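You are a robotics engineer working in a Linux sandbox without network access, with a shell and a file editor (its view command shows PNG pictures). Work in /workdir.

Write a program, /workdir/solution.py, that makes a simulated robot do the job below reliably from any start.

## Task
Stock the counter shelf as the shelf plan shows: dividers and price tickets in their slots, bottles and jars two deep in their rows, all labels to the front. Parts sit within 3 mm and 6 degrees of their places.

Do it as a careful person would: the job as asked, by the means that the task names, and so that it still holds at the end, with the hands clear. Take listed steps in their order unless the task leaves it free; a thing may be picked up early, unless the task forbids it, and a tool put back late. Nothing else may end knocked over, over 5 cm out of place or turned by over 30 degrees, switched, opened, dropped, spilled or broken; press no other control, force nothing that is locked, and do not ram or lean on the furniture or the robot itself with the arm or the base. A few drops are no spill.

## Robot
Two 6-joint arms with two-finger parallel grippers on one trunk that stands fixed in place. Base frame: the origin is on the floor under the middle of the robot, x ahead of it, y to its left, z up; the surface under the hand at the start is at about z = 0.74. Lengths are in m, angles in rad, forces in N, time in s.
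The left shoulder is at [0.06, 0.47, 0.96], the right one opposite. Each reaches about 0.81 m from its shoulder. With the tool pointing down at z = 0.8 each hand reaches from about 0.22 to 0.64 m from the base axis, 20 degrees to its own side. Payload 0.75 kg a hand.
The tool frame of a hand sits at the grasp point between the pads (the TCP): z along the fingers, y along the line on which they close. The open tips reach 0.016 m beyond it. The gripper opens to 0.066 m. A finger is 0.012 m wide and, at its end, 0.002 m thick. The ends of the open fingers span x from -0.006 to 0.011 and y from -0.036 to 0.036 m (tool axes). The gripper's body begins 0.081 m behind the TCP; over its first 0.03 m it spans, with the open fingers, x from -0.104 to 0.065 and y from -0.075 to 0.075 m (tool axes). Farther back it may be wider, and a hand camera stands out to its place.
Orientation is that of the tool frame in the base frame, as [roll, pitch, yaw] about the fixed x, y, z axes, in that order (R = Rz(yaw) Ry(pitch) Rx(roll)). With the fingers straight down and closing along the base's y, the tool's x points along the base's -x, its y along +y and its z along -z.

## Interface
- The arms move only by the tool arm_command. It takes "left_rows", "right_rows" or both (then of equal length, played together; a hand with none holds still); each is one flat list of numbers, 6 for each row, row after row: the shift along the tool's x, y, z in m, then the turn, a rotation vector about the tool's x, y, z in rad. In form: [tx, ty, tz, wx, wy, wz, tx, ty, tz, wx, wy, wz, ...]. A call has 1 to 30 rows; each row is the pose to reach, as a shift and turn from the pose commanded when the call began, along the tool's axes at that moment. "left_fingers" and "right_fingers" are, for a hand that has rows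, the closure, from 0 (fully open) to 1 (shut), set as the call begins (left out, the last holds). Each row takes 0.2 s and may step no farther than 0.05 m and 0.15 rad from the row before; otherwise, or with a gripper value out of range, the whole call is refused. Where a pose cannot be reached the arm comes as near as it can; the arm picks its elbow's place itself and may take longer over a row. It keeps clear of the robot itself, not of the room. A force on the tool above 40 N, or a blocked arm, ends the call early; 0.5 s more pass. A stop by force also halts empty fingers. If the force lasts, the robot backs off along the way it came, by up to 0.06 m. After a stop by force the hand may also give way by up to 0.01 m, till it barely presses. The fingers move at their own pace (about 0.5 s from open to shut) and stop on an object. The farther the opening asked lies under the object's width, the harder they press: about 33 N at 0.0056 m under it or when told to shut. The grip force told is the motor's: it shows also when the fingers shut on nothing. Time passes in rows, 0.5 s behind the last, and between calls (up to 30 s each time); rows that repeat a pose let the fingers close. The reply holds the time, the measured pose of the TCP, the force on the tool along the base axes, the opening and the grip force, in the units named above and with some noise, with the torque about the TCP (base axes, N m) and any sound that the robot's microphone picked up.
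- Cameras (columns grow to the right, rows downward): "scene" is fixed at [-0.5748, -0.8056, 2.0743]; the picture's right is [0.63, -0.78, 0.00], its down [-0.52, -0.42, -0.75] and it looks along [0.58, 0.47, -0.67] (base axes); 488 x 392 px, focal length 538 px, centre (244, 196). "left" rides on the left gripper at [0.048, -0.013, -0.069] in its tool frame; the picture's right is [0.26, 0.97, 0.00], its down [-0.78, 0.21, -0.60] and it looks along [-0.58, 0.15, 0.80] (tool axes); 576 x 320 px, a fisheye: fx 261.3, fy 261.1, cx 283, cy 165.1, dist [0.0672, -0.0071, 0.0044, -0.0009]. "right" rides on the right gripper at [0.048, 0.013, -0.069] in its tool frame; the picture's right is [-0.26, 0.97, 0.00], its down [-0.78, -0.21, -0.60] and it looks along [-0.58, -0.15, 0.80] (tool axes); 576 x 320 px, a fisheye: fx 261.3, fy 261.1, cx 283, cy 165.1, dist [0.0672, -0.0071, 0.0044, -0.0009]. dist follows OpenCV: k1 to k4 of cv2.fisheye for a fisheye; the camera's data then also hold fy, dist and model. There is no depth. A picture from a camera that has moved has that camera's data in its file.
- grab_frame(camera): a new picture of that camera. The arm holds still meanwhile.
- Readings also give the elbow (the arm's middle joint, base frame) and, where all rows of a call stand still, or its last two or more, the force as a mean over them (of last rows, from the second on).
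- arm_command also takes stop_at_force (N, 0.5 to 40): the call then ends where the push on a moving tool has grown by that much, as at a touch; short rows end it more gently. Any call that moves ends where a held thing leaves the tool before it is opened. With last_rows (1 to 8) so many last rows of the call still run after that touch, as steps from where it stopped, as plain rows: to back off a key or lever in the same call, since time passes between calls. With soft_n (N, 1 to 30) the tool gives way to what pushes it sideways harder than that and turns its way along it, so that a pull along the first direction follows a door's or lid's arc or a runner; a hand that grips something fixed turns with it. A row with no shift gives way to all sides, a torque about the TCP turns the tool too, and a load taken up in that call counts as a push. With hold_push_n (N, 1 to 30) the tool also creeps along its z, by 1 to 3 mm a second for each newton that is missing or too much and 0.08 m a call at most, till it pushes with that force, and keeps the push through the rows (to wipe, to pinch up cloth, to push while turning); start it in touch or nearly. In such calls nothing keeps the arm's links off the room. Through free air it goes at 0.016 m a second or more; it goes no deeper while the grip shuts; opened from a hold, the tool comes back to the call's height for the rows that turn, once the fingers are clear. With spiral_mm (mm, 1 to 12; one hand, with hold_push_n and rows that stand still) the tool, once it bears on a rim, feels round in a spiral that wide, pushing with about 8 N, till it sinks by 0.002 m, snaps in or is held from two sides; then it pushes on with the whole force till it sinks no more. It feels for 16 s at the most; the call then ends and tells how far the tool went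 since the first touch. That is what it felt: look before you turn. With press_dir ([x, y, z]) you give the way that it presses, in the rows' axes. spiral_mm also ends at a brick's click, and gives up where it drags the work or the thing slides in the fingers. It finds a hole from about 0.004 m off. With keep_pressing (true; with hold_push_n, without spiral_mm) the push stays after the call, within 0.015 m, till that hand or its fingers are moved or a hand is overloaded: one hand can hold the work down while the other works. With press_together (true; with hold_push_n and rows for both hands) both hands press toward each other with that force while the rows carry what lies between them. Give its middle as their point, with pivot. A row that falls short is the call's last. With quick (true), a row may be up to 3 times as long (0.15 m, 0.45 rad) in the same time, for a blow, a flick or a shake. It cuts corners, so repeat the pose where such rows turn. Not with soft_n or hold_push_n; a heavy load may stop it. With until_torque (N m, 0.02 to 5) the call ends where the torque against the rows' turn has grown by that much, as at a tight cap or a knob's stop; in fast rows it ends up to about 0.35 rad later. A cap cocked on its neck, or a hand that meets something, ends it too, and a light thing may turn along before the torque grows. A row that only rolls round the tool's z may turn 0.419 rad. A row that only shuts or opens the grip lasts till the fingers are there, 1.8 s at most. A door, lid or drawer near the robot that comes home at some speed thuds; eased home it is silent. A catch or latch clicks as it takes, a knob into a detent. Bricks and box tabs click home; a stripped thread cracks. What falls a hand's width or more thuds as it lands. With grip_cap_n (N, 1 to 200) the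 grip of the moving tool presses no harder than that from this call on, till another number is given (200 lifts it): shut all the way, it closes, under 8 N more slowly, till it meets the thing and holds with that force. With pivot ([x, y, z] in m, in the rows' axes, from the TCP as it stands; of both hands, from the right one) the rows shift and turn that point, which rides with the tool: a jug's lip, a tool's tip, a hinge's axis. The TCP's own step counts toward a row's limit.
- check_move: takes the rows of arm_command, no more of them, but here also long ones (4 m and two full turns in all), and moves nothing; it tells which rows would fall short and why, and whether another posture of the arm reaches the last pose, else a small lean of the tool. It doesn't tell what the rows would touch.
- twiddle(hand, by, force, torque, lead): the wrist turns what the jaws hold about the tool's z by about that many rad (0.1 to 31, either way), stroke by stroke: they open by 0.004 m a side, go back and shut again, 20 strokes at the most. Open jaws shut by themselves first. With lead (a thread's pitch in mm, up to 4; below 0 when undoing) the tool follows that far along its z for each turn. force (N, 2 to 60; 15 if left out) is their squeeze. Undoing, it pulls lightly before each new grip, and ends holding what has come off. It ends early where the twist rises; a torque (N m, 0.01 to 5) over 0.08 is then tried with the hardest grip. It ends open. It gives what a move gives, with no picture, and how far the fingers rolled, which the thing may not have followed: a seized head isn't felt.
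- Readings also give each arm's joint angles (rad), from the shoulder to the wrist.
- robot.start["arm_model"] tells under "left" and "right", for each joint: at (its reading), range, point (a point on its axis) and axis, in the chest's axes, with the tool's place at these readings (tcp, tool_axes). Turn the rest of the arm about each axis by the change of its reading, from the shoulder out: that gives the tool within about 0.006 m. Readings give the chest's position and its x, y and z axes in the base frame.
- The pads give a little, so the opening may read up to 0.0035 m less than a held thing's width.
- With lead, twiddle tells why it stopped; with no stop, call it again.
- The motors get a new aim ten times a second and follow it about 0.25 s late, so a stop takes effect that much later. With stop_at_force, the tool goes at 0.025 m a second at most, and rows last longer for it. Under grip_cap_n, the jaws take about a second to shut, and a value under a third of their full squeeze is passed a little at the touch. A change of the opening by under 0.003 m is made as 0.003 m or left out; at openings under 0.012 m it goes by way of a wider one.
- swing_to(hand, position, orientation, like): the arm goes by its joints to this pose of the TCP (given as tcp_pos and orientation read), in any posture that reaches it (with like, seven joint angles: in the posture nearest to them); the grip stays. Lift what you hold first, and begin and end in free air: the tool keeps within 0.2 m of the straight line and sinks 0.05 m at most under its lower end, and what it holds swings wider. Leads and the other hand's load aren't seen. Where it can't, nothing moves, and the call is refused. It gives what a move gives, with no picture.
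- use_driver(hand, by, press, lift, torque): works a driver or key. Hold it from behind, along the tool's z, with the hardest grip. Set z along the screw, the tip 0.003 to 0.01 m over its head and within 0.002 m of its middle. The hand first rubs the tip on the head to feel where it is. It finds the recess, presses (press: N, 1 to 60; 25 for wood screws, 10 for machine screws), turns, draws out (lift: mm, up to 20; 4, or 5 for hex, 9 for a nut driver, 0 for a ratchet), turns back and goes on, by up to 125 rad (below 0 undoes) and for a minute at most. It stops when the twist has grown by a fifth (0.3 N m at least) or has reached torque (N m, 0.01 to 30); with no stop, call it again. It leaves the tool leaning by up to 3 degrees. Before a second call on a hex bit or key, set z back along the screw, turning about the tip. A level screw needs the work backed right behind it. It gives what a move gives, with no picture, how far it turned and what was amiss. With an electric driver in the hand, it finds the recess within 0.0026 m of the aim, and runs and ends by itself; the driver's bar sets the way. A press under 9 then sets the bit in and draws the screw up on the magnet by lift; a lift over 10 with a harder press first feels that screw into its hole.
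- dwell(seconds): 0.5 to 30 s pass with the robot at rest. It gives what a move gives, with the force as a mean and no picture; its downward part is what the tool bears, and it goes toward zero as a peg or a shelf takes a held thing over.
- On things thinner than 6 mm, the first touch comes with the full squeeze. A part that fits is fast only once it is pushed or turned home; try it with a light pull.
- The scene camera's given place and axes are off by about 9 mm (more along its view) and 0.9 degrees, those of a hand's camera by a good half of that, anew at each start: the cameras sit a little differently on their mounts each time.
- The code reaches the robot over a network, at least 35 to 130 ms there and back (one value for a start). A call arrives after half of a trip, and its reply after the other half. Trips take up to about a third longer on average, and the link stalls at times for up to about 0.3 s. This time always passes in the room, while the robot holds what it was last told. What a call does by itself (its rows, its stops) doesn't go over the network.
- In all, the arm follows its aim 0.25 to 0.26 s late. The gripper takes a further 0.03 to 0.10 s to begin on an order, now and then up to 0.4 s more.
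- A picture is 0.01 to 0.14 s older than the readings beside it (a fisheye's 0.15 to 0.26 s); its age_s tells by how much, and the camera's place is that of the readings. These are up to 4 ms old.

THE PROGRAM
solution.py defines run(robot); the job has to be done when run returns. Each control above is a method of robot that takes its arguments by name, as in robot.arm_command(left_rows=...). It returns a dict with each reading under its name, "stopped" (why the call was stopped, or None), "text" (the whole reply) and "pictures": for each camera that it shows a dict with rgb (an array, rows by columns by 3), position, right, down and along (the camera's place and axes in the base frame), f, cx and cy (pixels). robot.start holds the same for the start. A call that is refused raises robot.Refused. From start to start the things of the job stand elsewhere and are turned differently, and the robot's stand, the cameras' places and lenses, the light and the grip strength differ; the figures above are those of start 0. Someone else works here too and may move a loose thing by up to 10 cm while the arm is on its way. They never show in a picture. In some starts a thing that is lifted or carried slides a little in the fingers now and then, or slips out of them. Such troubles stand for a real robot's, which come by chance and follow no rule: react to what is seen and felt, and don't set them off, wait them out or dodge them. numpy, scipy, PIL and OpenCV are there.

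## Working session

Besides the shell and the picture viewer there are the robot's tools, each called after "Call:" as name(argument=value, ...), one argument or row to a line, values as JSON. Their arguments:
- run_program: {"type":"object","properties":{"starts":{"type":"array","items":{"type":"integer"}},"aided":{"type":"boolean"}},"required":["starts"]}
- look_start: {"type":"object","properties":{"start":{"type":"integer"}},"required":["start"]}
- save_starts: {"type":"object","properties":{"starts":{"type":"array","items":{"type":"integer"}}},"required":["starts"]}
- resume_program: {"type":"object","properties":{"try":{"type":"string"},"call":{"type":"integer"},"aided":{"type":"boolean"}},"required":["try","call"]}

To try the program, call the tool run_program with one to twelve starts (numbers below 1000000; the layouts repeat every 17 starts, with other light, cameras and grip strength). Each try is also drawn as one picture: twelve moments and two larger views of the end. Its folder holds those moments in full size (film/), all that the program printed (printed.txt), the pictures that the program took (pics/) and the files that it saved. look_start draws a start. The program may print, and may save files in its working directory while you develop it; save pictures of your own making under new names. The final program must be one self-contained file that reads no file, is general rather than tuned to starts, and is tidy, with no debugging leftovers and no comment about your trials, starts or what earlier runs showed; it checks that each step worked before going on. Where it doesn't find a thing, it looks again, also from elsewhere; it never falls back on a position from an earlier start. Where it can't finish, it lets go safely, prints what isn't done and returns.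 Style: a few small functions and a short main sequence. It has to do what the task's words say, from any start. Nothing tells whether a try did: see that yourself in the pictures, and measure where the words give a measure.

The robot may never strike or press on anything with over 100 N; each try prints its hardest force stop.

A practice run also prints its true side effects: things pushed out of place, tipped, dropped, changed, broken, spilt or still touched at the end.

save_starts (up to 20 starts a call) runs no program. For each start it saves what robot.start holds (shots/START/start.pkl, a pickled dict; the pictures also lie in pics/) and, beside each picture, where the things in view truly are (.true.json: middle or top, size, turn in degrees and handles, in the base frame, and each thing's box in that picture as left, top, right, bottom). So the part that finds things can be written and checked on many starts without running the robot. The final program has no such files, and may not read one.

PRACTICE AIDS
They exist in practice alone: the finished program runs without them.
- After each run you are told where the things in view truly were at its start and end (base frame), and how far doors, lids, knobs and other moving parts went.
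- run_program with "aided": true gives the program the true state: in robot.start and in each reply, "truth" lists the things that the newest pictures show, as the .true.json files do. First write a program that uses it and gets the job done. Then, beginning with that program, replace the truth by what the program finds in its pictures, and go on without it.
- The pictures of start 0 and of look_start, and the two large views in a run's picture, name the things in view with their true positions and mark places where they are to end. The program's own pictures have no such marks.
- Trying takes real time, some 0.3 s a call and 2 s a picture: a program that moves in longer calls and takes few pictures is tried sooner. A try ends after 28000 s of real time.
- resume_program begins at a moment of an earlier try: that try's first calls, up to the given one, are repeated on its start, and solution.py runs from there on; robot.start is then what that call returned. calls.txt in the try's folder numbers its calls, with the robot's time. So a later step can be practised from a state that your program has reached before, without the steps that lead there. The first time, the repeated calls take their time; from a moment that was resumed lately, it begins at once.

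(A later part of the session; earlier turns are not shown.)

Call:
run_program(
  starts=[53,55,58,61,62,63,64,65,67,52,56,59],
  aided=true,
)

```text
start 53: the program ran to its end; ended at 2056 s after 792 calls; force stops 34, the hardest at 61 N; side effects: none; picture: runs/019_start53/film.png
truly, at the start (base frame, m): shelf divider middle [0.362, 0.271, 0.778], turned -6.0 degrees; shelf divider middle [0.358, 0.233, 0.778], turned -6.0 degrees; shelf divider middle [0.354, 0.195, 0.778], turned -6.0 degrees; shelf divider middle [0.35, 0.158, 0.778], turned -6.0 degrees; herb price ticket middle [0.359, -0.047, 0.772], turned -90.0 degrees; cheese price ticket middle [0.359, -0.13, 0.772], turned -90.0 degrees; coriander price ticket middle [0.358, -0.213, 0.772], turned -90.0 degrees; tandoori price ticket middle [0.358, -0.296, 0.772], turned -90.0 degrees; coriander sauce bottle middle [0.614, 0.132, 0.842], turned -22.0 degrees; coriander sauce bottle middle [0.656, 0.068, 0.842], turned -67.0 degrees; coriander sauce bottle middle [0.678, 0.173, 0.842], turned -107.0 degrees; coriander sauce bottle middle [0.72, 0.11, 0.842], turned -37.0 degrees; herb dip jar middle [0.405, -0.483, 0.788], turned -104.0 degrees; tandoori dip jar middle [0.427, -0.563, 0.788], turned -59.0 degrees; cheese dip jar middle [0.487, -0.46, 0.788], turned -34.0 degrees; herb dip jar middle [0.509, -0.541, 0.788], turned -69.0 degrees
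truly, at the end (base frame, m): shelf divider middle [0.52, -0.245, 0.788], turned -180.0 degrees; shelf divider middle [0.52, -0.165, 0.788], turned -180.0 degrees; shelf divider middle [0.52, -0.085, 0.788], turned -180.0 degrees; shelf divider middle [0.52, -0.005, 0.788], turned 0.0 degrees; herb price ticket middle [0.44, -0.205, 0.794], turned -90.0 degrees; cheese price ticket middle [0.44, -0.285, 0.794], turned -90.0 degrees; coriander price ticket middle [0.388, 0.035, 0.742], turned -137.0 degrees; tandoori price ticket middle [0.44, -0.125, 0.794], turned -90.0 degrees; coriander sauce bottle middle [0.614, 0.132, 0.842], turned -22.0 degrees; coriander sauce bottle middle [0.656, 0.068, 0.842], turned -67.0 degrees; coriander sauce bottle middle [0.678, 0.173, 0.842], turned -107.0 degrees; coriander sauce bottle middle [0.72, 0.11, 0.842], turned -37.0 degrees; herb dip jar middle [0.557, -0.205, 0.814], turned -92.0 degrees; tandoori dip jar middle [0.555, -0.125, 0.814], turned -9.0 degrees; cheese dip jar middle [0.555, -0.286, 0.814], turned -91.0 degrees; herb dip jar middle [0.486, -0.204, 0.814], turned -90.0 degrees
d: stopped in row 4 (right hand): the force on
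STOP 395 stopped in row 5 (right hand): the force on the tool passed its limit at 55 N (the reading
STOP 396 stopped in row 4 (right hand): the force on the tool passed its limit at 49 N (the reading
396 right arm has stopped: stopped in row 4 (right hand): the force on
STOP 397 stopped in row 4 (right hand): the force on the tool passed its limit at 52 N (the reading
STOP 496 stopped in row 8 (right hand): the held thing left the tool; the commanded pose is now the
496 right arm has stopped: stopped in row 8 (right hand): the held thi
700 coriander ticket is not seen where it should be
717 and can bring the coriander ticket to its slot
724 and can bring the coriander ticket to its slot
736 and can bring the coriander ticket to its slot
747 and can bring the coriander ticket to its slot
757 and can bring the coriander ticket to its slot
764 and can bring the coriander ticket to its slot
STOP 782 stopped in row 8 (left hand): the force on the tool passed its limit at 48 N (the readings
782 left arm has stopped: stopped in row 8 (left hand): the force on t
STOP 783 stopped in row 5 (left hand): the force on the tool passed its limit at 45 N (the readings
STOP 784 stopped in row 4 (left hand): the force on the tool passed its limit at 41 N (the readings
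784 left arm has stopped: stopped in row 4 (left hand): the force on t
STOP 785 stopped in row 7 (left hand): the force on the tool passed its limit at 50 N (the readings
STOP 786 stopped in row 4 (left hand): the force on the tool passed its limit at 40 N (the readings
786 left arm has stopped: stopped in row 4 (left hand): the force on t
STOP 787 stopped in row 7 (left hand): the force on the tool passed its limit at 47 N (the readings
STOP 788 stopped in row 3 (left hand): the force on the tool passed its limit at 44 N (the readings
788 left arm has stopped: stopped in row 3 (left hand): the force on t
STOP 789 stopped in row 7 (left hand): the force on the tool passed its limit at 48 N (the readings
STOP 790 stopped in row 3 (left hand): the force on the tool passed its limit at 44 N (the readings
790 left arm has stopped: stopped in row 3 (left hand): the force on t
STOP 791 stopped in row 7 (left hand): the force on the tool passed its limit at 49 N (the readings
Not done: 1 of the 4 tickets.
Not done: 4 of the 4 bottles.
D+ D+ D+ D+ T+ T- T- T- T- T- T- T+ T- T- T- T- T- T- T- T- T- T- T- B- J- J+ J- J- J- J+ J+ J+ J+ J+ T+ T- T- T- T- T- T- T- T- T- T- T-

start 55: the program ran to its end; ended at 4867 s after 1692 calls; force stops 2, the hardest at 40 N; side effects: none; picture: runs/019_start55/film.png
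truly, at the start (base frame, m): shelf divider middle [0.391, 0.252, 0.778], turned 2.0 degrees; shelf divider middle [0.393, 0.214, 0.778], turned 2.0 degrees; shelf divider middle [0.394, 0.176, 0.778], turned 2.0 degrees; shelf divider middle [0.396, 0.138, 0.778], turned 2.0 degrees; herb price ticket middle [0.35, -0.027, 0.772], turned -89.0 degrees; cheese price ticket middle [0.351, -0.11, 0.772], turned -89.0 degrees; coriander price ticket middle [0.352, -0.193, 0.772], turned -89.0 degrees; tandoori price ticket middle [0.353, -0.276, 0.772], turned -89.0 degrees; coriander sauce bottle middle [0.565, 0.231, 0.842], turned -66.0 degrees; coriander sauce bottle middle [0.55, 0.156, 0.842], turned -111.0 degrees; coriander sauce bottle middle [0.639, 0.216, 0.842], turned -151.0 degrees; coriander sauce bottle middle [0.624, 0.142, 0.842], turned -81.0 degrees; herb dip jar middle [0.505, -0.405, 0.788], turned -143.0 degrees; tandoori dip jar middle [0.472, -0.482, 0.788], turned -98.0 degrees; cheese dip jar middle [0.583, -0.438, 0.788], turned -73.0 degrees; herb dip jar middle [0.55, -0.515, 0.788], turned -108.0 degrees
truly, at the end (base frame, m): shelf divider middle [0.57, -0.004, 0.788], turned 0.0 degrees; shelf divider middle [0.57, -0.085, 0.788], turned -180.0 degrees; shelf divider middle [0.57, -0.165, 0.788], turned -180.0 degrees; shelf divider middle [0.57, -0.245, 0.788], turned -180.0 degrees; herb price ticket middle [0.49, -0.205, 0.794], turned -90.0 degrees; cheese price ticket middle [0.49, -0.285, 0.794], turned -90.0 degrees; coriander price ticket middle [0.49, -0.005, 0.794], turned -90.0 degrees; tandoori price ticket middle [0.49, -0.125, 0.794], turned -90.0 degrees; coriander sauce bottle middle [0.565, 0.231, 0.842],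 turned -66.0 degrees; coriander sauce bottle middle [0.299, 0.114, 0.763], turned 54.0 degrees; coriander sauce bottle middle [0.611, -0.085, 0.843], turned -172.0 degrees; coriander sauce bottle middle [0.624, 0.141, 0.842], turned -81.0 degrees; herb dip jar middle [0.598, -0.213, 0.814], turned -80.0 degrees; tandoori dip jar middle [0.547, -0.127, 0.797], turned -76.0 degrees; cheese dip jar middle [0.605, -0.285, 0.814], turned -90.0 degrees; herb dip jar middle [0.535, -0.205, 0.814], turned -90.0 degrees
blocked; the commanded pose is now the measured
STOP 465 stopped in row 7 (left hand): the arm was blocked; the commanded pose is now the measured 
465 left arm has stopped: stopped in row 7 (left hand): the arm was bl
501 and can bring the coriander bottle to its place
526 and can bring the coriander bottle to its place
551 and can bring the coriander bottle to its place
576 and can bring the coriander bottle to its place
619 right hand is held up by something
STOP 629 stopped in row 8 (right hand): the force on the tool passed its limit at 40 N (the reading
629 right arm has stopped: stopped in row 8 (right hand): the force on
636 tandoori jar is not seen where it should be
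643 tandoori jar is not seen where it should be
650 tandoori jar is not seen where it should be
656 tandoori jar is not seen where it should be
907 right hand is held up by something
917 right hand is held up by something
STOP 919 stopped in row 8 (right hand): the force on the tool passed its limit at 40 N (the reading
919 left arm has stopped: stopped in row 8 (right hand): the force on 
932 right hand is held up by something
942 right hand is held up by something
954 right hand is held up by something
1013 and can bring the coriander bottle to its place
1038 and can bring the coriander bottle to its place
1063 and can bring the coriander bottle to its place
1088 and can bring the coriander bottle to its place
1113 and can bring the coriander bottle to its place
1138 and can bring the coriander bottle to its place
1163 and can bring the coriander bottle to its place
1188 and can bring the coriander bottle to its place
1213 and can bring the coriander bottle to its place
1242 and can bring the coriander bottle to its place
1270 and can bring the coriander bottle to its place
1329 right hand is held up by something
1362 tandoori jar is not seen where it should be
1397 right hand is held up by something
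1436 right hand is held up by something
1473 right hand is held up by something
1506 tandoori jar is not seen where it should be
1541 right hand is held up by something
1573 tandoori jar is not seen where it should be
1604 tandoori jar is not seen where it should be
1636 tandoori jar is not seen where it should be
1668 tandoori jar is not seen where it should be
Not done: 4 of the 4 bottles.
Not done: 3 of the 6 jars.
D+ D+ D+ D+ T+ T+ T+ T+ B- B- B- B- B- B- B- B- B- B- B- J- J- J- J- J- J- J+ J+ J+ J+ J- J- J- J- J- J- B- B- B- B- B- B- B- B- B- B- B- J- J- J- J- J- J- J- J- J- J- J-

start 58: the program ran to its end; ended at 2522 s after 1001 calls; force stops 1, the hardest at 40 N; side effects: none; picture: runs/019_start58/film.png
truly, at the start (base frame, m): shelf divider middle [0.401, 0.286, 0.778], turned 15.0 degrees; shelf divider middle [0.411, 0.249, 0.778], turned 15.0 degrees; shelf divider middle [0.421, 0.212, 0.778], turned 15.0 degrees; shelf divider middle [0.431, 0.175, 0.778], turned 15.0 degrees; herb price ticket middle [0.408, 0.058, 0.772], turned -84.0 degrees; cheese price ticket middle [0.416, -0.025, 0.772], turned -84.0 degrees; coriander price ticket middle [0.425, -0.107, 0.772], turned -84.0 degrees; tandoori price ticket middle [0.433, -0.19, 0.772], turned -84.0 degrees; coriander sauce bottle middle [0.664, 0.286, 0.842], turned -41.0 degrees; coriander sauce bottle middle [0.683, 0.213, 0.842], turned -86.0 degrees; coriander sauce bottle middle [0.738, 0.305, 0.842], turned -126.0 degrees; coriander sauce bottle middle [0.757, 0.231, 0.842], turned -56.0 degrees; herb dip jar middle [0.47, -0.337, 0.788], turned -154.0 degrees; tandoori dip jar middle [0.423, -0.406, 0.788], turned -109.0 degrees; cheese dip jar middle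 [0.541, -0.384, 0.788], turned -84.0 degrees; herb dip jar middle [0.494, -0.454, 0.788], turned -119.0 degrees
truly, at the end (base frame, m): shelf divider middle [0.57, 0.045, 0.788], turned -180.0 degrees; shelf divider middle [0.57, -0.035, 0.788], turned 180.0 degrees; shelf divider middle [0.57, -0.115, 0.788], turned -180.0 degrees; shelf divider middle [0.57, -0.195, 0.788], turned -180.0 degrees; herb price ticket middle [0.49, -0.155, 0.794], turned -90.0 degrees; cheese price ticket middle [0.49, -0.235, 0.794], turned -90.0 degrees; coriander price ticket middle [0.489, 0.045, 0.794], turned -90.0 degrees; tandoori price ticket middle [0.49, -0.075, 0.794], turned -90.0 degrees; coriander sauce bottle middle [0.605, 0.005, 0.868], turned -92.0 degrees; coriander sauce bottle middle [0.605, 0.083, 0.868], turned -91.0 degrees; coriander sauce bottle middle [0.535, 0.006, 0.868], turned -90.0 degrees; coriander sauce bottle middle [0.401, 0.114, 0.782], turned -102.0 degrees; herb dip jar middle [0.604, -0.156, 0.814], turned -90.0 degrees; tandoori dip jar middle [0.607, -0.074, 0.814], turned -86.0 degrees; cheese dip jar middle [0.605, -0.235, 0.814], turned -91.0 degrees; herb dip jar middle [0.533, -0.155, 0.814], turned -90.0 degrees
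measured 
521 left arm has stopped: stopped in row 4 (left hand): the arm was bl
STOP 524 stopped in row 4 (left hand): the arm was blocked; the commanded pose is now the measured 
524 left arm has stopped: stopped in row 4 (left hand): the arm was bl
STOP 527 stopped in row 5 (left hand): the arm was blocked; the commanded pose is now the measured 
527 left arm has stopped: stopped in row 5 (left hand): the arm was bl
STOP 559 stopped in row 3 (left hand): the arm was blocked; the commanded pose is now the measured 
559 left arm has stopped: stopped in row 3 (left hand): the arm was bl
STOP 562 stopped in row 5 (left hand): the arm was blocked; the commanded pose is now the measured 
562 left arm has stopped: stopped in row 5 (left hand): the arm was bl
STOP 565 stopped in row 5 (left hand): the arm was blocked; the commanded pose is now the measured 
565 left arm has stopped: stopped in row 5 (left hand): the arm was bl
STOP 568 stopped in row 4 (left hand): the arm was blocked; the commanded pose is now the measured 
568 left arm has stopped: stopped in row 4 (left hand): the arm was bl
STOP 569 stopped in row 10 (left hand): the arm was blocked; the commanded pose is now the measured
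STOP 570 stopped in row 5 (left hand): the arm was blocked; the commanded pose is now the measured 
570 left arm has stopped: stopped in row 5 (left hand): the arm was bl
STOP 573 stopped in row 4 (left hand): the arm was blocked; the commanded pose is now the measured 
573 left arm has stopped: stopped in row 4 (left hand): the arm was bl
STOP 574 stopped in row 10 (left hand): the arm was blocked; the commanded pose is now the measured
STOP 575 stopped in row 4 (left hand): the force on the tool passed its limit at 40 N (the readings
575 left arm has stopped: stopped in row 4 (left hand): the force on t
STOP 576 stopped in row 10 (left hand): the arm was blocked; the commanded pose is now the measured
STOP 577 stopped in row 5 (left hand): the arm was blocked; the commanded pose is now the measured 
577 left arm has stopped: stopped in row 5 (left hand): the arm was bl
632 tandoori jar is not seen where it should be
STOP 948 stopped in row 5 (right hand): the arm was blocked; the commanded pose is now the measured
948 right arm has stopped: stopped in row 5 (right hand): the arm was 
Not done: 2 of the 4 dividers.
Not done: 1 of the 4 bottles.
D+ D+ D+ D+ T+ T+ T+ T- T- T- T- T- T- T+ B+ B- B- B+ B- B- B- B- B- B+ B- B- B- B- B- B- B- B- J- J- J- J+ J+ J+ J+ J+ J+ B- B+

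start 61: the program ran to its end; ended at 2208 s after 873 calls; force stops 1, the hardest at 40 N; side effects: none; picture: runs/019_start61/film.png
truly, at the start (base frame, m): shelf divider middle [0.477, 0.423, 0.778], turned -16.0 degrees; shelf divider middle [0.466, 0.387, 0.778], turned -16.0 degrees; shelf divider middle [0.455, 0.35, 0.778], turned -16.0 degrees; shelf divider middle [0.445, 0.314, 0.778], turned -16.0 degrees; herb price ticket middle [0.444, 0.184, 0.772], turned -87.0 degrees; cheese price ticket middle [0.449, 0.102, 0.772], turned -87.0 degrees; coriander price ticket middle [0.454, 0.019, 0.772], turned -87.0 degrees; tandoori price ticket middle [0.459, -0.064, 0.772], turned -87.0 degrees; coriander sauce bottle middle [0.748, 0.378, 0.842], turned -58.0 degrees; coriander sauce bottle middle [0.744, 0.302, 0.842], turned -103.0 degrees; coriander sauce bottle middle [0.824, 0.374, 0.842], turned -143.0 degrees; coriander sauce bottle middle [0.82, 0.298, 0.842], turned -73.0 degrees; herb dip jar middle [0.486, -0.253, 0.788], turned -127.0 degrees; tandoori dip jar middle [0.476, -0.337, 0.788], turned -82.0 degrees; cheese dip jar middle [0.57, -0.264, 0.788], turned -57.0 degrees; herb dip jar middle [0.56, -0.347, 0.788], turned -92.0 degrees
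truly, at the end (base frame, m): shelf divider middle [0.62, -0.095, 0.788], turned -180.0 degrees; shelf divider middle [0.62, -0.015, 0.788], turned 180.0 degrees; shelf divider middle [0.62, 0.065, 0.788], turned 0.0 degrees; shelf divider middle [0.62, 0.145, 0.788], turned 0.0 degrees; herb price ticket middle [0.54, -0.055, 0.794], turned -90.0 degrees; cheese price ticket middle [0.54, -0.135, 0.794], turned -90.0 degrees; coriander price ticket middle [0.54, 0.145, 0.794], turned -90.0 degrees; tandoori price ticket middle [0.54, 0.025, 0.794], turned -90.0 degrees; coriander sauce bottle middle [0.655, 0.183, 0.868], turned -90.0 degrees; coriander sauce bottle middle [0.658, 0.102, 0.868], turned -88.0 degrees; coriander sauce bottle middle [0.615, 0.12, 0.868], turned -92.0 degrees; coriander sauce bottle middle [0.721, 0.202, 0.777], turned 54.0 degrees; herb dip jar middle [0.655, -0.054, 0.814], turned -91.0 degrees; tandoori dip jar middle [0.656, 0.025, 0.814], turned -87.0 degrees; cheese dip jar middle [0.654, -0.135, 0.814], turned -89.0 degrees; herb dip jar middle [0.583, -0.056, 0.814], turned -90.0 degrees
 in row 5 (left hand): the arm was blocked; the commanded pose is now the measured 
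539 coriander bottle is not seen where it should be
STOP 579 stopped in row 18 (left hand): the arm was blocked; the commanded pose is now the measured
579 left arm has stopped: stopped in row 18 (left hand): the arm was b
STOP 580 stopped in row 13 (left hand): the arm was blocked; the commanded pose is now the measured
STOP 581 stopped in row 5 (left hand): the arm was blocked; the commanded pose is now the measured 
581 left arm has stopped: stopped in row 5 (left hand): the arm was bl
STOP 582 stopped in row 17 (left hand): the arm was blocked; the commanded pose is now the measured
STOP 583 stopped in row 6 (left hand): the arm was blocked; the commanded pose is now the measured 
583 left arm has stopped: stopped in row 6 (left hand): the arm was bl
STOP 584 stopped in row 19 (left hand): the arm was blocked; the commanded pose is now the measured
585 left arm finds no clear way
STOP 586 stopped in row 16 (left hand): the arm was blocked; the commanded pose is now the measured
600 coriander bottle is not seen where it should be
STOP 640 stopped in row 4 (left hand): the arm was blocked; the commanded pose is now the measured 
640 left arm has stopped: stopped in row 4 (left hand): the arm was bl
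STOP 643 stopped in row 5 (left hand): the arm was blocked; the commanded pose is now the measured 
643 left arm has stopped: stopped in row 5 (left hand): the arm was bl
STOP 644 stopped in row 11 (left hand): the arm was blocked; the commanded pose is now the measured
STOP 645 stopped in row 5 (left hand): the arm was blocked; the commanded pose is now the measured 
645 left arm has stopped: stopped in row 5 (left hand): the arm was bl
STOP 648 stopped in row 6 (left hand): the force on the tool passed its limit at 40 N (the readings
648 left arm has stopped: stopped in row 6 (left hand): the force on t
STOP 651 stopped in row 5 (left hand): the arm was blocked; the commanded pose is now the measured 
651 left arm has stopped: stopped in row 5 (left hand): the arm was bl
STOP 652 stopped in row 12 (left hand): the arm was blocked; the commanded pose is now the measured
STOP 653 stopped in row 5 (left hand): the arm was blocked; the commanded pose is now the measured 
653 left arm has stopped: stopped in row 5 (left hand): the arm was bl
Not done: 2 of the 4 bottles.
D+ D+ D+ D+ T+ T+ T- T+ T- T+ B+ B+ B- B- B- B- B- B- B- B- B- B- B- J- B- B- B- B- B- B- B- J+ J+ J+ J+ J+ J+

start 62: the program ran to its end; ended at 4406 s after 1750 calls; force stops 0; side effects: none; picture: runs/019_start62/film.png
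truly, at the start (base frame, m): shelf divider middle [0.54, 0.442, 0.778], turned -1.0 degrees; shelf divider middle [0.54, 0.404, 0.778], turned -1.0 degrees; shelf divider middle [0.539, 0.366, 0.778], turned -1.0 degrees; shelf divider middle [0.539, 0.328, 0.778], turned -1.0 degrees; herb price ticket middle [0.466, 0.182, 0.772], turned -92.0 degrees; cheese price ticket middle [0.463, 0.099, 0.772], turned -92.0 degrees; coriander price ticket middle [0.459, 0.016, 0.772], turned -92.0 degrees; tandoori price ticket middle [0.456, -0.066, 0.772], turned -92.0 degrees; coriander sauce bottle middle [0.711, 0.402, 0.842], turned -76.0 degrees; coriander sauce bottle middle [0.684, 0.331, 0.842], turned -121.0 degrees; coriander sauce bottle middle [0.782, 0.375, 0.842], turned -161.0 degrees; coriander sauce bottle middle [0.755, 0.304, 0.842], turned -91.0 degrees; herb dip jar middle [0.497, -0.272, 0.788], turned -136.0 degrees; tandoori dip jar middle [0.474, -0.353, 0.788], turned -91.0 degrees; cheese dip jar middle [0.578, -0.296, 0.788], turned -66.0 degrees; herb dip jar middle [0.555, -0.377, 0.788], turned -101.0 degrees
truly, at the end (base frame, m): shelf divider middle [0.62, 0.065, 0.788], turned 0.0 degrees; shelf divider middle [0.62, -0.095, 0.788], turned -180.0 degrees; shelf divider middle [0.62, -0.014, 0.788], turned -180.0 degrees; shelf divider middle [0.62, 0.145, 0.788], turned 0.0 degrees; herb price ticket middle [0.54, -0.054, 0.794], turned -90.0 degrees; cheese price ticket middle [0.54, -0.135, 0.794], turned -90.0 degrees; coriander price ticket middle [0.54, 0.146, 0.794], turned -90.0 degrees; tandoori price ticket middle [0.54, 0.025, 0.794], turned -90.0 degrees; coriander sauce bottle middle [0.655, 0.186, 0.868], turned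 -88.0 degrees; coriander sauce bottle middle [0.655, 0.103, 0.868], turned -89.0 degrees; coriander sauce bottle middle [0.585, 0.185, 0.868], turned -90.0 degrees; coriander sauce bottle middle [0.584, 0.106, 0.868], turned -88.0 degrees; herb dip jar middle [0.654, -0.055, 0.814], turned -91.0 degrees; tandoori dip jar middle [0.657, 0.027, 0.814], turned -91.0 degrees; cheese dip jar middle [0.655, -0.134, 0.814], turned -91.0 degrees; herb dip jar middle [0.586, -0.055, 0.814], turned -90.0 degrees
d): the arm was blocked; the commanded pose is now the measured 
1020 left arm has stopped: stopped in row 5 (left hand): the arm was bl
1107 and can bring the tandoori jar to its place
1118 and can bring the tandoori jar to its place
1128 and can bring the tandoori jar to its place
1172 and can bring the tandoori jar to its place
1182 and can bring the tandoori jar to its place
1193 and can bring the tandoori jar to its place
1234 and can bring the tandoori jar to its place
1244 and can bring the tandoori jar to its place
1254 and can bring the tandoori jar to its place
STOP 1275 stopped in row 13 (right hand): the held thing left the tool; the commanded pose is now th
1275 right arm has stopped: stopped in row 13 (right hand): the held th
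1313 and can bring the tandoori jar to its place
1323 and can bring the tandoori jar to its place
1357 cheese jar is not seen where it should be
1368 and can bring the tandoori jar to its place
1378 and can bring the tandoori jar to its place
STOP 1396 stopped in row 6 (right hand): the held thing left the tool; the commanded pose is now the
1396 right arm has stopped: stopped in row 6 (right hand): the held thi
1482 and can bring the tandoori jar to its place
1494 and can bring the tandoori jar to its place
1506 and can bring the tandoori jar to its place
1516 and can bring the tandoori jar to its place
1528 and can bring the tandoori jar to its place
1540 and can bring the tandoori jar to its place
1552 and can bring the tandoori jar to its place
1564 and can bring the tandoori jar to its place
1574 and can bring the tandoori jar to its place
1586 and can bring the tandoori jar to its place
1598 and can bring the tandoori jar to its place
1620 and can bring the tandoori jar to its place
1632 and can bring the tandoori jar to its place
1644 and can bring the tandoori jar to its place
1656 and can bring the tandoori jar to its place
1668 and can bring the tandoori jar to its place
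1680 and can bring the tandoori jar to its place
1692 and can bring the tandoori jar to its place
1704 and can bring the tandoori jar to its place
1716 and can bring the tandoori jar to its place
1728 and can bring the tandoori jar to its place
1740 and can bring the tandoori jar to its place
Not done: 1 of the 6 jars.
D+ D+ D+ D+ T+ T+ T+ T- T- T- T- T- T- T+ B- B+ B- B- B+ B- B- B- B+ B- B- B- B- B- B- B+ J- J- J- J- J+ J- J- J- J+ J- J- J- J- J- J- J- J- J- J- J- J+ J+ J+ J- J- J- J- J- J- J- J- J- J- J- D+ J- J- J- J- J- J- J- J- J- J- J-

start 63: the program ran to its end; ended at 2781 s after 1021 calls; force stops 24, the hardest at 59 N; side effects: none; picture: runs/019_start63/film.png
truly, at the start (base frame, m): shelf divider middle [0.457, 0.368, 0.778], turned -6.0 degrees; shelf divider middle [0.454, 0.33, 0.778], turned -6.0 degrees; shelf divider middle [0.45, 0.293, 0.778], turned -6.0 degrees; shelf divider middle [0.446, 0.255, 0.778], turned -6.0 degrees; herb price ticket middle [0.385, 0.125, 0.772], turned -97.0 degrees; cheese price ticket middle [0.375, 0.043, 0.772], turned -97.0 degrees; coriander price ticket middle [0.365, -0.039, 0.772], turned -97.0 degrees; tandoori price ticket middle [0.355, -0.122, 0.772], turned -97.0 degrees; coriander sauce bottle middle [0.638, 0.324, 0.842], turned -71.0 degrees; coriander sauce bottle middle [0.617, 0.251, 0.842], turned -116.0 degrees; coriander sauce bottle middle [0.711, 0.303, 0.842], turned -156.0 degrees; coriander sauce bottle middle [0.69, 0.23, 0.842], turned -86.0 degrees; herb dip jar middle [0.421, -0.321, 0.788], turned -142.0 degrees; tandoori dip jar middle [0.389, -0.399, 0.788], turned -97.0 degrees; cheese dip jar middle [0.5, -0.354, 0.788], turned -72.0 degrees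; herb dip jar middle [0.468, -0.432, 0.788], turned -107.0 degrees
truly, at the end (base frame, m): shelf divider middle [0.57, -0.145, 0.788], turned -180.0 degrees; shelf divider middle [0.57, -0.065, 0.788], turned 180.0 degrees; shelf divider middle [0.57, 0.015, 0.788], turned 0.0 degrees; shelf divider middle [0.57, 0.095, 0.788], turned 0.0 degrees; herb price ticket middle [0.49, -0.105, 0.794], turned -90.0 degrees; cheese price ticket middle [0.49, -0.185, 0.794], turned -90.0 degrees; coriander price ticket middle [0.49, 0.096, 0.8], turned -91.0 degrees; coriander sauce bottle middle [0.605, 0.135, 0.868], turned -89.0 degrees; coriander sauce bottle middle [0.606, 0.053, 0.868], turned -90.0 degrees; coriander sauce bottle middle [0.537, 0.134, 0.868], turned -88.0 degrees; coriander sauce bottle middle [0.536, 0.054, 0.868], turned -88.0 degrees; herb dip jar middle [0.606, -0.106, 0.814], turned -90.0 degrees; tandoori dip jar middle [0.607, -0.025, 0.814], turned -90.0 degrees; cheese dip jar middle [0.606, -0.185, 0.814], turned -91.0 degrees; herb dip jar middle [0.535, -0.105, 0.814], turned -90.0 degrees; tandoori dip jar middle [0.534, -0.025, 0.814], turned -90.0 degrees
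assed its limit at 45 N (the reading
370 right arm has stopped: stopped in row 4 (right hand): the force on
STOP 371 stopped in row 5 (right hand): the force on the tool passed its limit at 50 N (the reading
STOP 372 stopped in row 4 (right hand): the force on the tool passed its limit at 52 N (the reading
372 right arm has stopped: stopped in row 4 (right hand): the force on
STOP 373 stopped in row 5 (right hand): the force on the tool passed its limit at 51 N (the reading
STOP 374 stopped in row 4 (right hand): the force on the tool passed its limit at 49 N (the reading
374 right arm has stopped: stopped in row 4 (right hand): the force on
STOP 375 stopped in row 4 (right hand): the force on the tool passed its limit at 53 N (the reading
STOP 376 stopped in row 4 (right hand): the force on the tool passed its limit at 49 N (the reading
376 right arm has stopped: stopped in row 4 (right hand): the force on
STOP 377 stopped in row 5 (right hand): the force on the tool passed its limit at 50 N (the reading
STOP 378 stopped in row 4 (right hand): the force on the tool passed its limit at 56 N (the reading
378 right arm has stopped: stopped in row 4 (right hand): the force on
STOP 379 stopped in row 5 (right hand): the force on the tool passed its limit at 53 N (the reading
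STOP 380 stopped in row 4 (right hand): the force on the tool passed its limit at 53 N (the reading
380 right arm has stopped: stopped in row 4 (right hand): the force on
STOP 381 stopped in row 4 (right hand): the force on the tool passed its limit at 55 N (the reading
STOP 382 stopped in row 4 (right hand): the force on the tool passed its limit at 49 N (the reading
382 right arm has stopped: stopped in row 4 (right hand): the force on
STOP 383 stopped in row 5 (right hand): the force on the tool passed its limit at 54 N (the reading
657 coriander ticket is not seen where it should be
687 and can bring the coriander ticket to its slot
696 and can bring the coriander ticket to its slot
704 and can bring the coriander ticket to its slot
712 and can bring the coriander ticket to its slot
718 and can bring the coriander ticket to its slot
727 coriander ticket is not seen where it should be
736 and can bring the coriander ticket to its slot
744 and can bring the coriander ticket to its slot
Not done: 1 of the 4 dividers.
Not done: 1 of the 4 tickets.
D+ D+ D+ D+ T+ T- T- T- T- T- T- T+ T- T- T- T- T- T- T- T- T- T- T- B- J+ J+ J+ J- J+ J+ J+ T+ T- T- T- T- T- T- T- T- T- B+ B- B- B+ B- B+ B+

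start 64: the program ran to its end; ended at 1276 s after 710 calls; force stops 0; side effects: none; picture: runs/019_start64/film.png
truly, at the start (base frame, m): shelf divider middle [0.366, 0.268, 0.778], turned 9.0 degrees; shelf divider middle [0.372, 0.231, 0.778], turned 9.0 degrees; shelf divider middle [0.378, 0.193, 0.778], turned 9.0 degrees; shelf divider middle [0.384, 0.156, 0.778], turned 9.0 degrees; herb price ticket middle [0.309, 0.054, 0.772], turned -92.0 degrees; cheese price ticket middle [0.307, -0.029, 0.772], turned -92.0 degrees; coriander price ticket middle [0.305, -0.112, 0.772], turned -92.0 degrees; tandoori price ticket middle [0.302, -0.195, 0.772], turned -92.0 degrees; coriander sauce bottle middle [0.611, 0.285, 0.842], turned -71.0 degrees; coriander sauce bottle middle [0.59, 0.212, 0.842], turned -116.0 degrees; coriander sauce bottle middle [0.684, 0.264, 0.842], turned -156.0 degrees; coriander sauce bottle middle [0.662, 0.191, 0.842], turned -86.0 degrees; herb dip jar middle [0.466, -0.373, 0.788], turned -141.0 degrees; tandoori dip jar middle [0.436, -0.451, 0.788], turned -96.0 degrees; cheese dip jar middle [0.546, -0.403, 0.788], turned -71.0 degrees; herb dip jar middle [0.516, -0.482, 0.788], turned -106.0 degrees
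truly, at the end (base frame, m): shelf divider middle [0.52, 0.045, 0.788], turned 0.0 degrees; shelf divider middle [0.52, -0.035, 0.788], turned 0.0 degrees; shelf divider middle [0.52, -0.115, 0.788], turned 180.0 degrees; shelf divider middle [0.52, -0.195, 0.788], turned -180.0 degrees; herb price ticket middle [0.44, -0.155, 0.794], turned -90.0 degrees; cheese price ticket middle [0.44, -0.235, 0.794], turned -90.0 degrees; coriander price ticket middle [0.44, 0.045, 0.794], turned -90.0 degrees; tandoori price ticket middle [0.44, -0.075, 0.794], turned -90.0 degrees; coriander sauce bottle middle [0.611, 0.285, 0.842], turned -71.0 degrees; coriander sauce bottle middle [0.59, 0.212, 0.842], turned -116.0 degrees; coriander sauce bottle middle [0.684, 0.264, 0.842], turned -156.0 degrees; coriander sauce bottle middle [0.662, 0.191, 0.842], turned -86.0 degrees; herb dip jar middle [0.466, -0.373, 0.788], turned -141.0 degrees; tandoori dip jar middle [0.436, -0.451, 0.788], turned -96.0 degrees; cheese dip jar middle [0.546, -0.403, 0.788], turned -71.0 degrees; herb dip jar middle [0.516, -0.482, 0.788], turned -106.0 degrees

527 left arm has stopped: out of reach
530 left arm has stopped: out of reach
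533 left arm has stopped: out of reach
536 left arm has stopped: out of reach
539 left arm has stopped: out of reach
542 left arm has stopped: out of reach
545 left arm has stopped: out of reach
548 left arm has stopped: out of reach
551 left arm has stopped: out of reach
554 left arm has stopped: out of reach
557 left arm has stopped: out of reach
560 left arm has stopped: out of reach
563 left arm has stopped: out of reach
566 left arm has stopped: out of reach
569 left arm has stopped: out of reach
572 left arm has stopped: out of reach
575 left arm has stopped: out of reach
578 left arm has stopped: out of reach
581 left arm has stopped: out of reach
584 left arm has stopped: out of reach
587 left arm has stopped: out of reach
590 left arm has stopped: out of reach
593 left arm has stopped: out of reach
596 left arm has stopped: out of reach
599 left arm has stopped: out of reach
602 left arm has stopped: out of reach
605 left arm has stopped: out of reach
608 left arm has stopped: out of reach
611 left arm has stopped: out of reach
614 left arm has stopped: out of reach
617 left arm has stopped: out of reach
620 left arm has stopped: out of reach
623 left arm has stopped: out of reach
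626 left arm has stopped: out of reach
629 left arm has stopped: out of reach
632 left arm has stopped: out of reach
635 left arm has stopped: out of reach
638 left arm has stopped: out of reach
641 left arm has stopped: out of reach
644 left arm has stopped: out of reach
647 left arm has stopped: out of reach
650 left arm has stopped: out of reach
653 left arm has stopped: out of reach
656 left arm has stopped: out of reach
659 left arm has stopped: out of reach
662 left arm has stopped: out of reach
665 left arm has stopped: out of reach
668 left arm has stopped: out of reach
671 left arm has stopped: out of reach
674 left arm has stopped: out of reach
677 left arm has stopped: out of reach
680 left arm has stopped: out of reach
683 left arm has stopped: out of reach
686 left arm has stopped: out of reach
689 left arm has stopped: out of reach
692 left arm has stopped: out of reach
695 left arm has stopped: out of reach
698 left arm has stopped: out of reach
701 left arm has stopped: out of reach
704 left arm has stopped: out of reach
707 left arm has stopped: out of reach
Not done: 1 of the 4 tickets.
Not done: 4 of the 4 bottles.
Not done: 6 of the 6 jars.
D+ D+ D+ D+ T+ T+ T+ T- T- B- J-

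start 65: the program ran to its end; ended at 1732 s after 761 calls; force stops 0; side effects: none; picture: runs/019_start65/film.png
truly, at the start (base frame, m): shelf divider middle [0.429, 0.357, 0.778], turned -23.0 degrees; shelf divider middle [0.414, 0.322, 0.778], turned -23.0 degrees; shelf divider middle [0.399, 0.287, 0.778], turned -23.0 degrees; shelf divider middle [0.384, 0.252, 0.778], turned -23.0 degrees; herb price ticket middle [0.356, 0.114, 0.772], turned -83.0 degrees; cheese price ticket middle [0.366, 0.031, 0.772], turned -83.0 degrees; coriander price ticket middle [0.376, -0.051, 0.772], turned -83.0 degrees; tandoori price ticket middle [0.386, -0.134, 0.772], turned -83.0 degrees; coriander sauce bottle middle [0.642, 0.346, 0.842], turned -68.0 degrees; coriander sauce bottle middle [0.625, 0.272, 0.842], turned -113.0 degrees; coriander sauce bottle middle [0.716, 0.329, 0.842], turned -153.0 degrees; coriander sauce bottle middle [0.699, 0.255, 0.842], turned -83.0 degrees; herb dip jar middle [0.356, -0.365, 0.788], turned -110.0 degrees; tandoori dip jar middle [0.371, -0.448, 0.788], turned -65.0 degrees; cheese dip jar middle [0.44, -0.35, 0.788], turned -40.0 degrees; herb dip jar middle [0.455, -0.432, 0.788], turned -75.0 degrees
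truly, at the end (base frame, m): shelf divider middle [0.52, -0.145, 0.788], turned 180.0 degrees; shelf divider middle [0.52, -0.065, 0.788], turned -180.0 degrees; shelf divider middle [0.52, 0.015, 0.788], turned 180.0 degrees; shelf divider middle [0.52, 0.095, 0.788], turned -180.0 degrees; herb price ticket middle [0.44, -0.105, 0.794], turned -90.0 degrees; cheese price ticket middle [0.44, -0.185, 0.794], turned -90.0 degrees; coriander price ticket middle [0.44, 0.095, 0.794], turned -90.0 degrees; tandoori price ticket middle [0.44, -0.025, 0.794], turned -90.0 degrees; coriander sauce bottle middle [0.555, 0.136, 0.868], turned -88.0 degrees; coriander sauce bottle middle [0.555, 0.055, 0.868], turned -90.0 degrees; coriander sauce bottle middle [0.485, 0.136, 0.868], turned -89.0 degrees; coriander sauce bottle middle [0.486, 0.055, 0.868], turned -91.0 degrees; herb dip jar middle [0.554, -0.103, 0.814], turned -90.0 degrees; tandoori dip jar middle [0.555, -0.024, 0.814], turned -89.0 degrees; cheese dip jar middle [0.556, -0.183, 0.814], turned -91.0 degrees; herb dip jar middle [0.485, -0.105, 0.814], turned -91.0 degrees
D+ D+ D+ D+ T+ T+ T+ T+ B- B+ B- B+ B+ B- B- B+ J+ J+ J+ J+ J+ J+

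start 67: the program ran to its end; ended at 1558 s after 480 calls; force stops 0; side effects: none; picture: runs/019_start67/film.png
truly, at the start (base frame, m): shelf divider middle [0.346, 0.282, 0.778], turned -3.0 degrees; shelf divider middle [0.344, 0.244, 0.778], turned -3.0 degrees; shelf divider middle [0.343, 0.207, 0.778], turned -3.0 degrees; shelf divider middle [0.341, 0.169, 0.778], turned -3.0 degrees; herb price ticket middle [0.327, 0.082, 0.772], turned -87.0 degrees; cheese price ticket middle [0.332, -0.001, 0.772], turned -87.0 degrees; coriander price ticket middle [0.337, -0.084, 0.772], turned -87.0 degrees; tandoori price ticket middle [0.342, -0.167, 0.772], turned -87.0 degrees; coriander sauce bottle middle [0.5, 0.302, 0.842], turned -50.0 degrees; coriander sauce bottle middle [0.507, 0.226, 0.842], turned -95.0 degrees; coriander sauce bottle middle [0.576, 0.309, 0.842], turned -135.0 degrees; coriander sauce bottle middle [0.582, 0.233, 0.842], turned -65.0 degrees; herb dip jar middle [0.324, -0.418, 0.788], turned -105.0 degrees; tandoori dip jar middle [0.346, -0.499, 0.788], turned -60.0 degrees; cheese dip jar middle [0.406, -0.396, 0.788], turned -35.0 degrees; herb dip jar middle [0.428, -0.477, 0.788], turned -70.0 degrees
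truly, at the end (base frame, m): shelf divider middle [0.52, -0.195, 0.788], turned 180.0 degrees; shelf divider middle [0.52, -0.115, 0.788], turned -180.0 degrees; shelf divider middle [0.52, -0.035, 0.788], turned 0.0 degrees; shelf divider middle [0.52, 0.045, 0.788], turned 0.0 degrees; herb price ticket middle [0.44, -0.155, 0.794], turned -90.0 degrees; coriander price ticket middle [0.44, 0.045, 0.794], turned -90.0 degrees; tandoori price ticket middle [0.341, -0.167, 0.772], turned -87.0 degrees; coriander sauce bottle middle [0.5, 0.302, 0.842], turned -50.0 degrees; coriander sauce bottle middle [0.507, 0.226, 0.842], turned -95.0 degrees; coriander sauce bottle middle [0.576, 0.309, 0.842], turned -135.0 degrees; coriander sauce bottle middle [0.582, 0.233, 0.842], turned -65.0 degrees; herb dip jar middle [0.324, -0.418, 0.788], turned -105.0 degrees; tandoori dip jar middle [0.346, -0.499, 0.788], turned -60.0 degrees; cheese dip jar middle [0.406, -0.396, 0.788], turned -35.0 degrees; herb dip jar middle [0.428, -0.477, 0.788], turned -70.0 degrees; tandoori dip jar middle [0.489, -0.374, 0.788], turned -120.0 degrees
o clear way
406 left arm finds no clear way
407 left arm finds no clear way
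408 left arm finds no clear way
409 left arm finds no clear way
410 left arm finds no clear way
411 left arm finds no clear way
412 left arm finds no clear way
413 left arm finds no clear way
414 left arm finds no clear way
415 left arm finds no clear way
416 left arm finds no clear way
417 left arm finds no clear way
418 left arm finds no clear way
419 left arm finds no clear way
420 left arm finds no clear way
421 left arm finds no clear way
422 left arm finds no clear way
423 left arm finds no clear way
424 left arm finds no clear way
425 left arm finds no clear way
426 left arm finds no clear way
427 left arm finds no clear way
428 left arm finds no clear way
429 left arm finds no clear way
430 left arm finds no clear way
431 left arm finds no clear way
432 left arm finds no clear way
433 left arm finds no clear way
434 left arm finds no clear way
435 left arm finds no clear way
436 left arm finds no clear way
437 left arm finds no clear way
438 left arm finds no clear way
439 left arm finds no clear way
440 left arm finds no clear way
441 left arm finds no clear way
442 left arm finds no clear way
443 left arm finds no clear way
444 left arm finds no clear way
445 left arm finds no clear way
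446 left arm finds no clear way
447 left arm finds no clear way
448 left arm finds no clear way
449 left arm finds no clear way
450 left arm finds no clear way
451 left arm finds no clear way
452 left arm finds no clear way
453 left arm finds no clear way
454 left arm finds no clear way
455 left arm finds no clear way
456 left arm finds no clear way
457 left arm finds no clear way
458 left arm finds no clear way
459 left arm finds no clear way
460 left arm finds no clear way
461 left arm finds no clear way
462 left arm finds no clear way
463 left arm finds no clear way
464 left arm finds no clear way
465 left arm finds no clear way
466 left arm finds no clear way
467 left arm finds no clear way
468 left arm finds no clear way
469 left arm finds no clear way
470 left arm finds no clear way
471 left arm finds no clear way
472 left arm finds no clear way
473 left arm finds no clear way
474 left arm finds no clear way
475 left arm finds no clear way
476 left arm finds no clear way
477 left arm finds no clear way
478 left arm finds no clear way
479 left arm finds no clear way
Not done: 2 of the 4 tickets.
Not done: 4 of the 4 bottles.
Not done: 6 of the 6 jars.
D+ D+ D+ D+ T- T+ T+ T- T- B- J-

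start 52: the program ran to its end; ended at 1421 s after 639 calls; force stops 0; side effects: none; picture: runs/019_start52/film.png
truly, at the start (base frame, m): shelf divider middle [0.355, 0.382, 0.778], turned 5.0 degrees; shelf divider middle [0.358, 0.344, 0.778], turned 5.0 degrees; shelf divider middle [0.361, 0.307, 0.778], turned 5.0 degrees; shelf divider middle [0.364, 0.269, 0.778], turned 5.0 degrees; herb price ticket middle [0.297, 0.141, 0.772], turned -92.0 degrees; cheese price ticket middle [0.295, 0.058, 0.772], turned -92.0 degrees; coriander price ticket middle [0.293, -0.025, 0.772], turned -92.0 degrees; tandoori price ticket middle [0.291, -0.108, 0.772], turned -92.0 degrees; coriander sauce bottle middle [0.584, 0.395, 0.842], turned -51.0 degrees; coriander sauce bottle middle [0.589, 0.319, 0.842], turned -96.0 degrees; coriander sauce bottle middle [0.659, 0.4, 0.842], turned -136.0 degrees; coriander sauce bottle middle [0.665, 0.325, 0.842], turned -66.0 degrees; herb dip jar middle [0.36, -0.272, 0.788], turned -126.0 degrees; tandoori dip jar middle [0.352, -0.355, 0.788], turned -81.0 degrees; cheese dip jar middle [0.445, -0.281, 0.788], turned -56.0 degrees; herb dip jar middle [0.436, -0.364, 0.788], turned -91.0 degrees
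truly, at the end (base frame, m): shelf divider middle [0.52, 0.145, 0.788], turned 180.0 degrees; shelf divider middle [0.52, 0.065, 0.788], turned -180.0 degrees; shelf divider middle [0.52, -0.015, 0.788], turned 0.0 degrees; shelf divider middle [0.52, -0.095, 0.788], turned 180.0 degrees; herb price ticket middle [0.44, -0.055, 0.794], turned -90.0 degrees; cheese price ticket middle [0.44, -0.135, 0.794], turned -90.0 degrees; coriander price ticket middle [0.44, 0.145, 0.794], turned -90.0 degrees; tandoori price ticket middle [0.44, 0.025, 0.794], turned -90.0 degrees; coriander sauce bottle middle [0.556, 0.104, 0.868], turned -90.0 degrees; coriander sauce bottle middle [0.555, 0.183, 0.868], turned -90.0 degrees; coriander sauce bottle middle [0.487, 0.105, 0.868], turned -88.0 degrees; coriander sauce bottle middle [0.484, 0.183, 0.868], turned -90.0 degrees; herb dip jar middle [0.555, -0.055, 0.814], turned -90.0 degrees; tandoori dip jar middle [0.555, 0.025, 0.814], turned -90.0 degrees; cheese dip jar middle [0.555, -0.134, 0.814], turned -91.0 degrees; herb dip jar middle [0.486, -0.055, 0.814], turned -90.0 degrees
D+ D+ D+ D+ T+ T+ T+ T+ B+ B+ B+ B+ J+ J+ J+ J+ J+ J+

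start 56: the program ran to its end; ended at 1443 s after 650 calls; force stops 0; side effects: none; picture: runs/019_start56/film.png
truly, at the start (base frame, m): shelf divider middle [0.359, 0.473, 0.778], turned 14.0 degrees; shelf divider middle [0.368, 0.436, 0.778], turned 14.0 degrees; shelf divider middle [0.377, 0.399, 0.778], turned 14.0 degrees; shelf divider middle [0.386, 0.362, 0.778], turned 14.0 degrees; herb price ticket middle [0.331, 0.188, 0.772], turned -96.0 degrees; cheese price ticket middle [0.323, 0.105, 0.772], turned -96.0 degrees; coriander price ticket middle [0.314, 0.023, 0.772], turned -96.0 degrees; tandoori price ticket middle [0.306, -0.06, 0.772], turned -96.0 degrees; coriander sauce bottle middle [0.576, 0.44, 0.842], turned -78.0 degrees; coriander sauce bottle middle [0.546, 0.37, 0.842], turned -123.0 degrees; coriander sauce bottle middle [0.646, 0.41, 0.842], turned -163.0 degrees; coriander sauce bottle middle [0.616, 0.34, 0.842], turned -93.0 degrees; herb dip jar middle [0.382, -0.301, 0.788], turned -99.0 degrees; tandoori dip jar middle [0.412, -0.379, 0.788], turned -54.0 degrees; cheese dip jar middle [0.462, -0.27, 0.788], turned -29.0 degrees; herb dip jar middle [0.492, -0.349, 0.788], turned -64.0 degrees
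truly, at the end (base frame, m): shelf divider middle [0.52, 0.195, 0.788], turned 180.0 degrees; shelf divider middle [0.52, 0.115, 0.788], turned -180.0 degrees; shelf divider middle [0.52, 0.035, 0.788], turned -180.0 degrees; shelf divider middle [0.52, -0.045, 0.788], turned 0.0 degrees; herb price ticket middle [0.44, -0.005, 0.794], turned -90.0 degrees; cheese price ticket middle [0.44, -0.085, 0.794], turned -90.0 degrees; coriander price ticket middle [0.44, 0.195, 0.794], turned -90.0 degrees; tandoori price ticket middle [0.44, 0.075, 0.794], turned -90.0 degrees; coriander sauce bottle middle [0.556, 0.234, 0.868], turned -90.0 degrees; coriander sauce bottle middle [0.555, 0.153, 0.868], turned -87.0 degrees; coriander sauce bottle middle [0.486, 0.234, 0.868], turned -88.0 degrees; coriander sauce bottle middle [0.484, 0.155, 0.868], turned -86.0 degrees; herb dip jar middle [0.556, -0.005, 0.814], turned -90.0 degrees; tandoori dip jar middle [0.556, 0.076, 0.814], turned -93.0 degrees; cheese dip jar middle [0.555, -0.085, 0.814], turned -90.0 degrees; herb dip jar middle [0.485, -0.006, 0.814], turned -90.0 degrees
D+ D+ D+ D+ T+ T+ T+ T- T+ B+ B+ B- B+ B+ J+ J+ J+ J+ J+ J+

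start 59: the program ran to its end; ended at 2065 s after 856 calls; force stops 6, the hardest at 54 N; side effects: none; picture: runs/019_start59/film.png
truly, at the start (base frame, m): shelf divider middle [0.404, 0.333, 0.778], turned 12.0 degrees; shelf divider middle [0.412, 0.296, 0.778], turned 12.0 degrees; shelf divider middle [0.42, 0.259, 0.778], turned 12.0 degrees; shelf divider middle [0.429, 0.221, 0.778], turned 12.0 degrees; herb price ticket middle [0.38, 0.082, 0.772], turned -91.0 degrees; cheese price ticket middle [0.379, -0.001, 0.772], turned -91.0 degrees; coriander price ticket middle [0.378, -0.084, 0.772], turned -91.0 degrees; tandoori price ticket middle [0.376, -0.167, 0.772], turned -91.0 degrees; coriander sauce bottle middle [0.6, 0.351, 0.842], turned -61.0 degrees; coriander sauce bottle middle [0.592, 0.275, 0.842], turned -106.0 degrees; coriander sauce bottle middle [0.676, 0.342, 0.842], turned -146.0 degrees; coriander sauce bottle middle [0.667, 0.267, 0.842], turned -76.0 degrees; herb dip jar middle [0.406, -0.31, 0.788], turned -139.0 degrees; tandoori dip jar middle [0.379, -0.389, 0.788], turned -94.0 degrees; cheese dip jar middle [0.486, -0.337, 0.788], turned -69.0 degrees; herb dip jar middle [0.459, -0.416, 0.788], turned -104.0 degrees
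truly, at the end (base frame, m): shelf divider middle [0.57, 0.095, 0.788], turned 0.0 degrees; shelf divider middle [0.57, 0.015, 0.788], turned 0.0 degrees; shelf divider middle [0.571, -0.065, 0.788], turned -180.0 degrees; shelf divider middle [0.57, -0.144, 0.788], turned 180.0 degrees; herb price ticket middle [0.49, -0.104, 0.794], turned -90.0 degrees; cheese price ticket middle [0.49, -0.184, 0.794], turned -90.0 degrees; coriander price ticket middle [0.49, 0.096, 0.794], turned -90.0 degrees; tandoori price ticket middle [0.49, -0.024, 0.794], turned -90.0 degrees; coriander sauce bottle middle [0.605, 0.134, 0.868], turned -90.0 degrees; coriander sauce bottle middle [0.606, 0.055, 0.868], turned -89.0 degrees; coriander sauce bottle middle [0.535, 0.133, 0.868], turned -87.0 degrees; coriander sauce bottle middle [0.535, 0.054, 0.868], turned -91.0 degrees; herb dip jar middle [0.605, -0.105, 0.814], turned -89.0 degrees; tandoori dip jar middle [0.606, -0.025, 0.814], turned -92.0 degrees; cheese dip jar middle [0.603, -0.185, 0.814], turned -90.0 degrees; herb dip jar middle [0.536, -0.106, 0.814], turned -89.0 degrees
294 coriander ticket does not go into its slot
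295 and can bring the coriander ticket to its slot
296 and can bring the coriander ticket to its slot
297 and can bring the coriander ticket to its slot
298 and can bring the coriander ticket to its slot
299 and can bring the coriander ticket to its slot
STOP 384 stopped in row 8 (right hand): the force on the tool passed its limit at 44 N (the reading
384 right arm has stopped: stopped in row 8 (right hand): the force on
STOP 385 stopped in row 6 (right hand): the force on the tool passed its limit at 44 N (the reading
STOP 386 stopped in row 4 (right hand): the force on the tool passed its limit at 54 N (the reading
386 right arm has stopped: stopped in row 4 (right hand): the force on
STOP 389 stopped in row 5 (right hand): the force on the tool passed its limit at 52 N (the reading
389 right arm has stopped: stopped in row 5 (right hand): the force on
STOP 390 stopped in row 6 (right hand): the force on the tool passed its limit at 44 N (the reading
STOP 391 stopped in row 4 (right hand): the force on the tool passed its limit at 45 N (the reading
391 right arm has stopped: stopped in row 4 (right hand): the force on
D+ D+ D+ D+ T+ T- T- T- T- T- T- T+ T- T- T- T- T+ T+ B- B+ B+ B+ B- B+ J- J+ J+ J- J+ J+ J+ J+
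```

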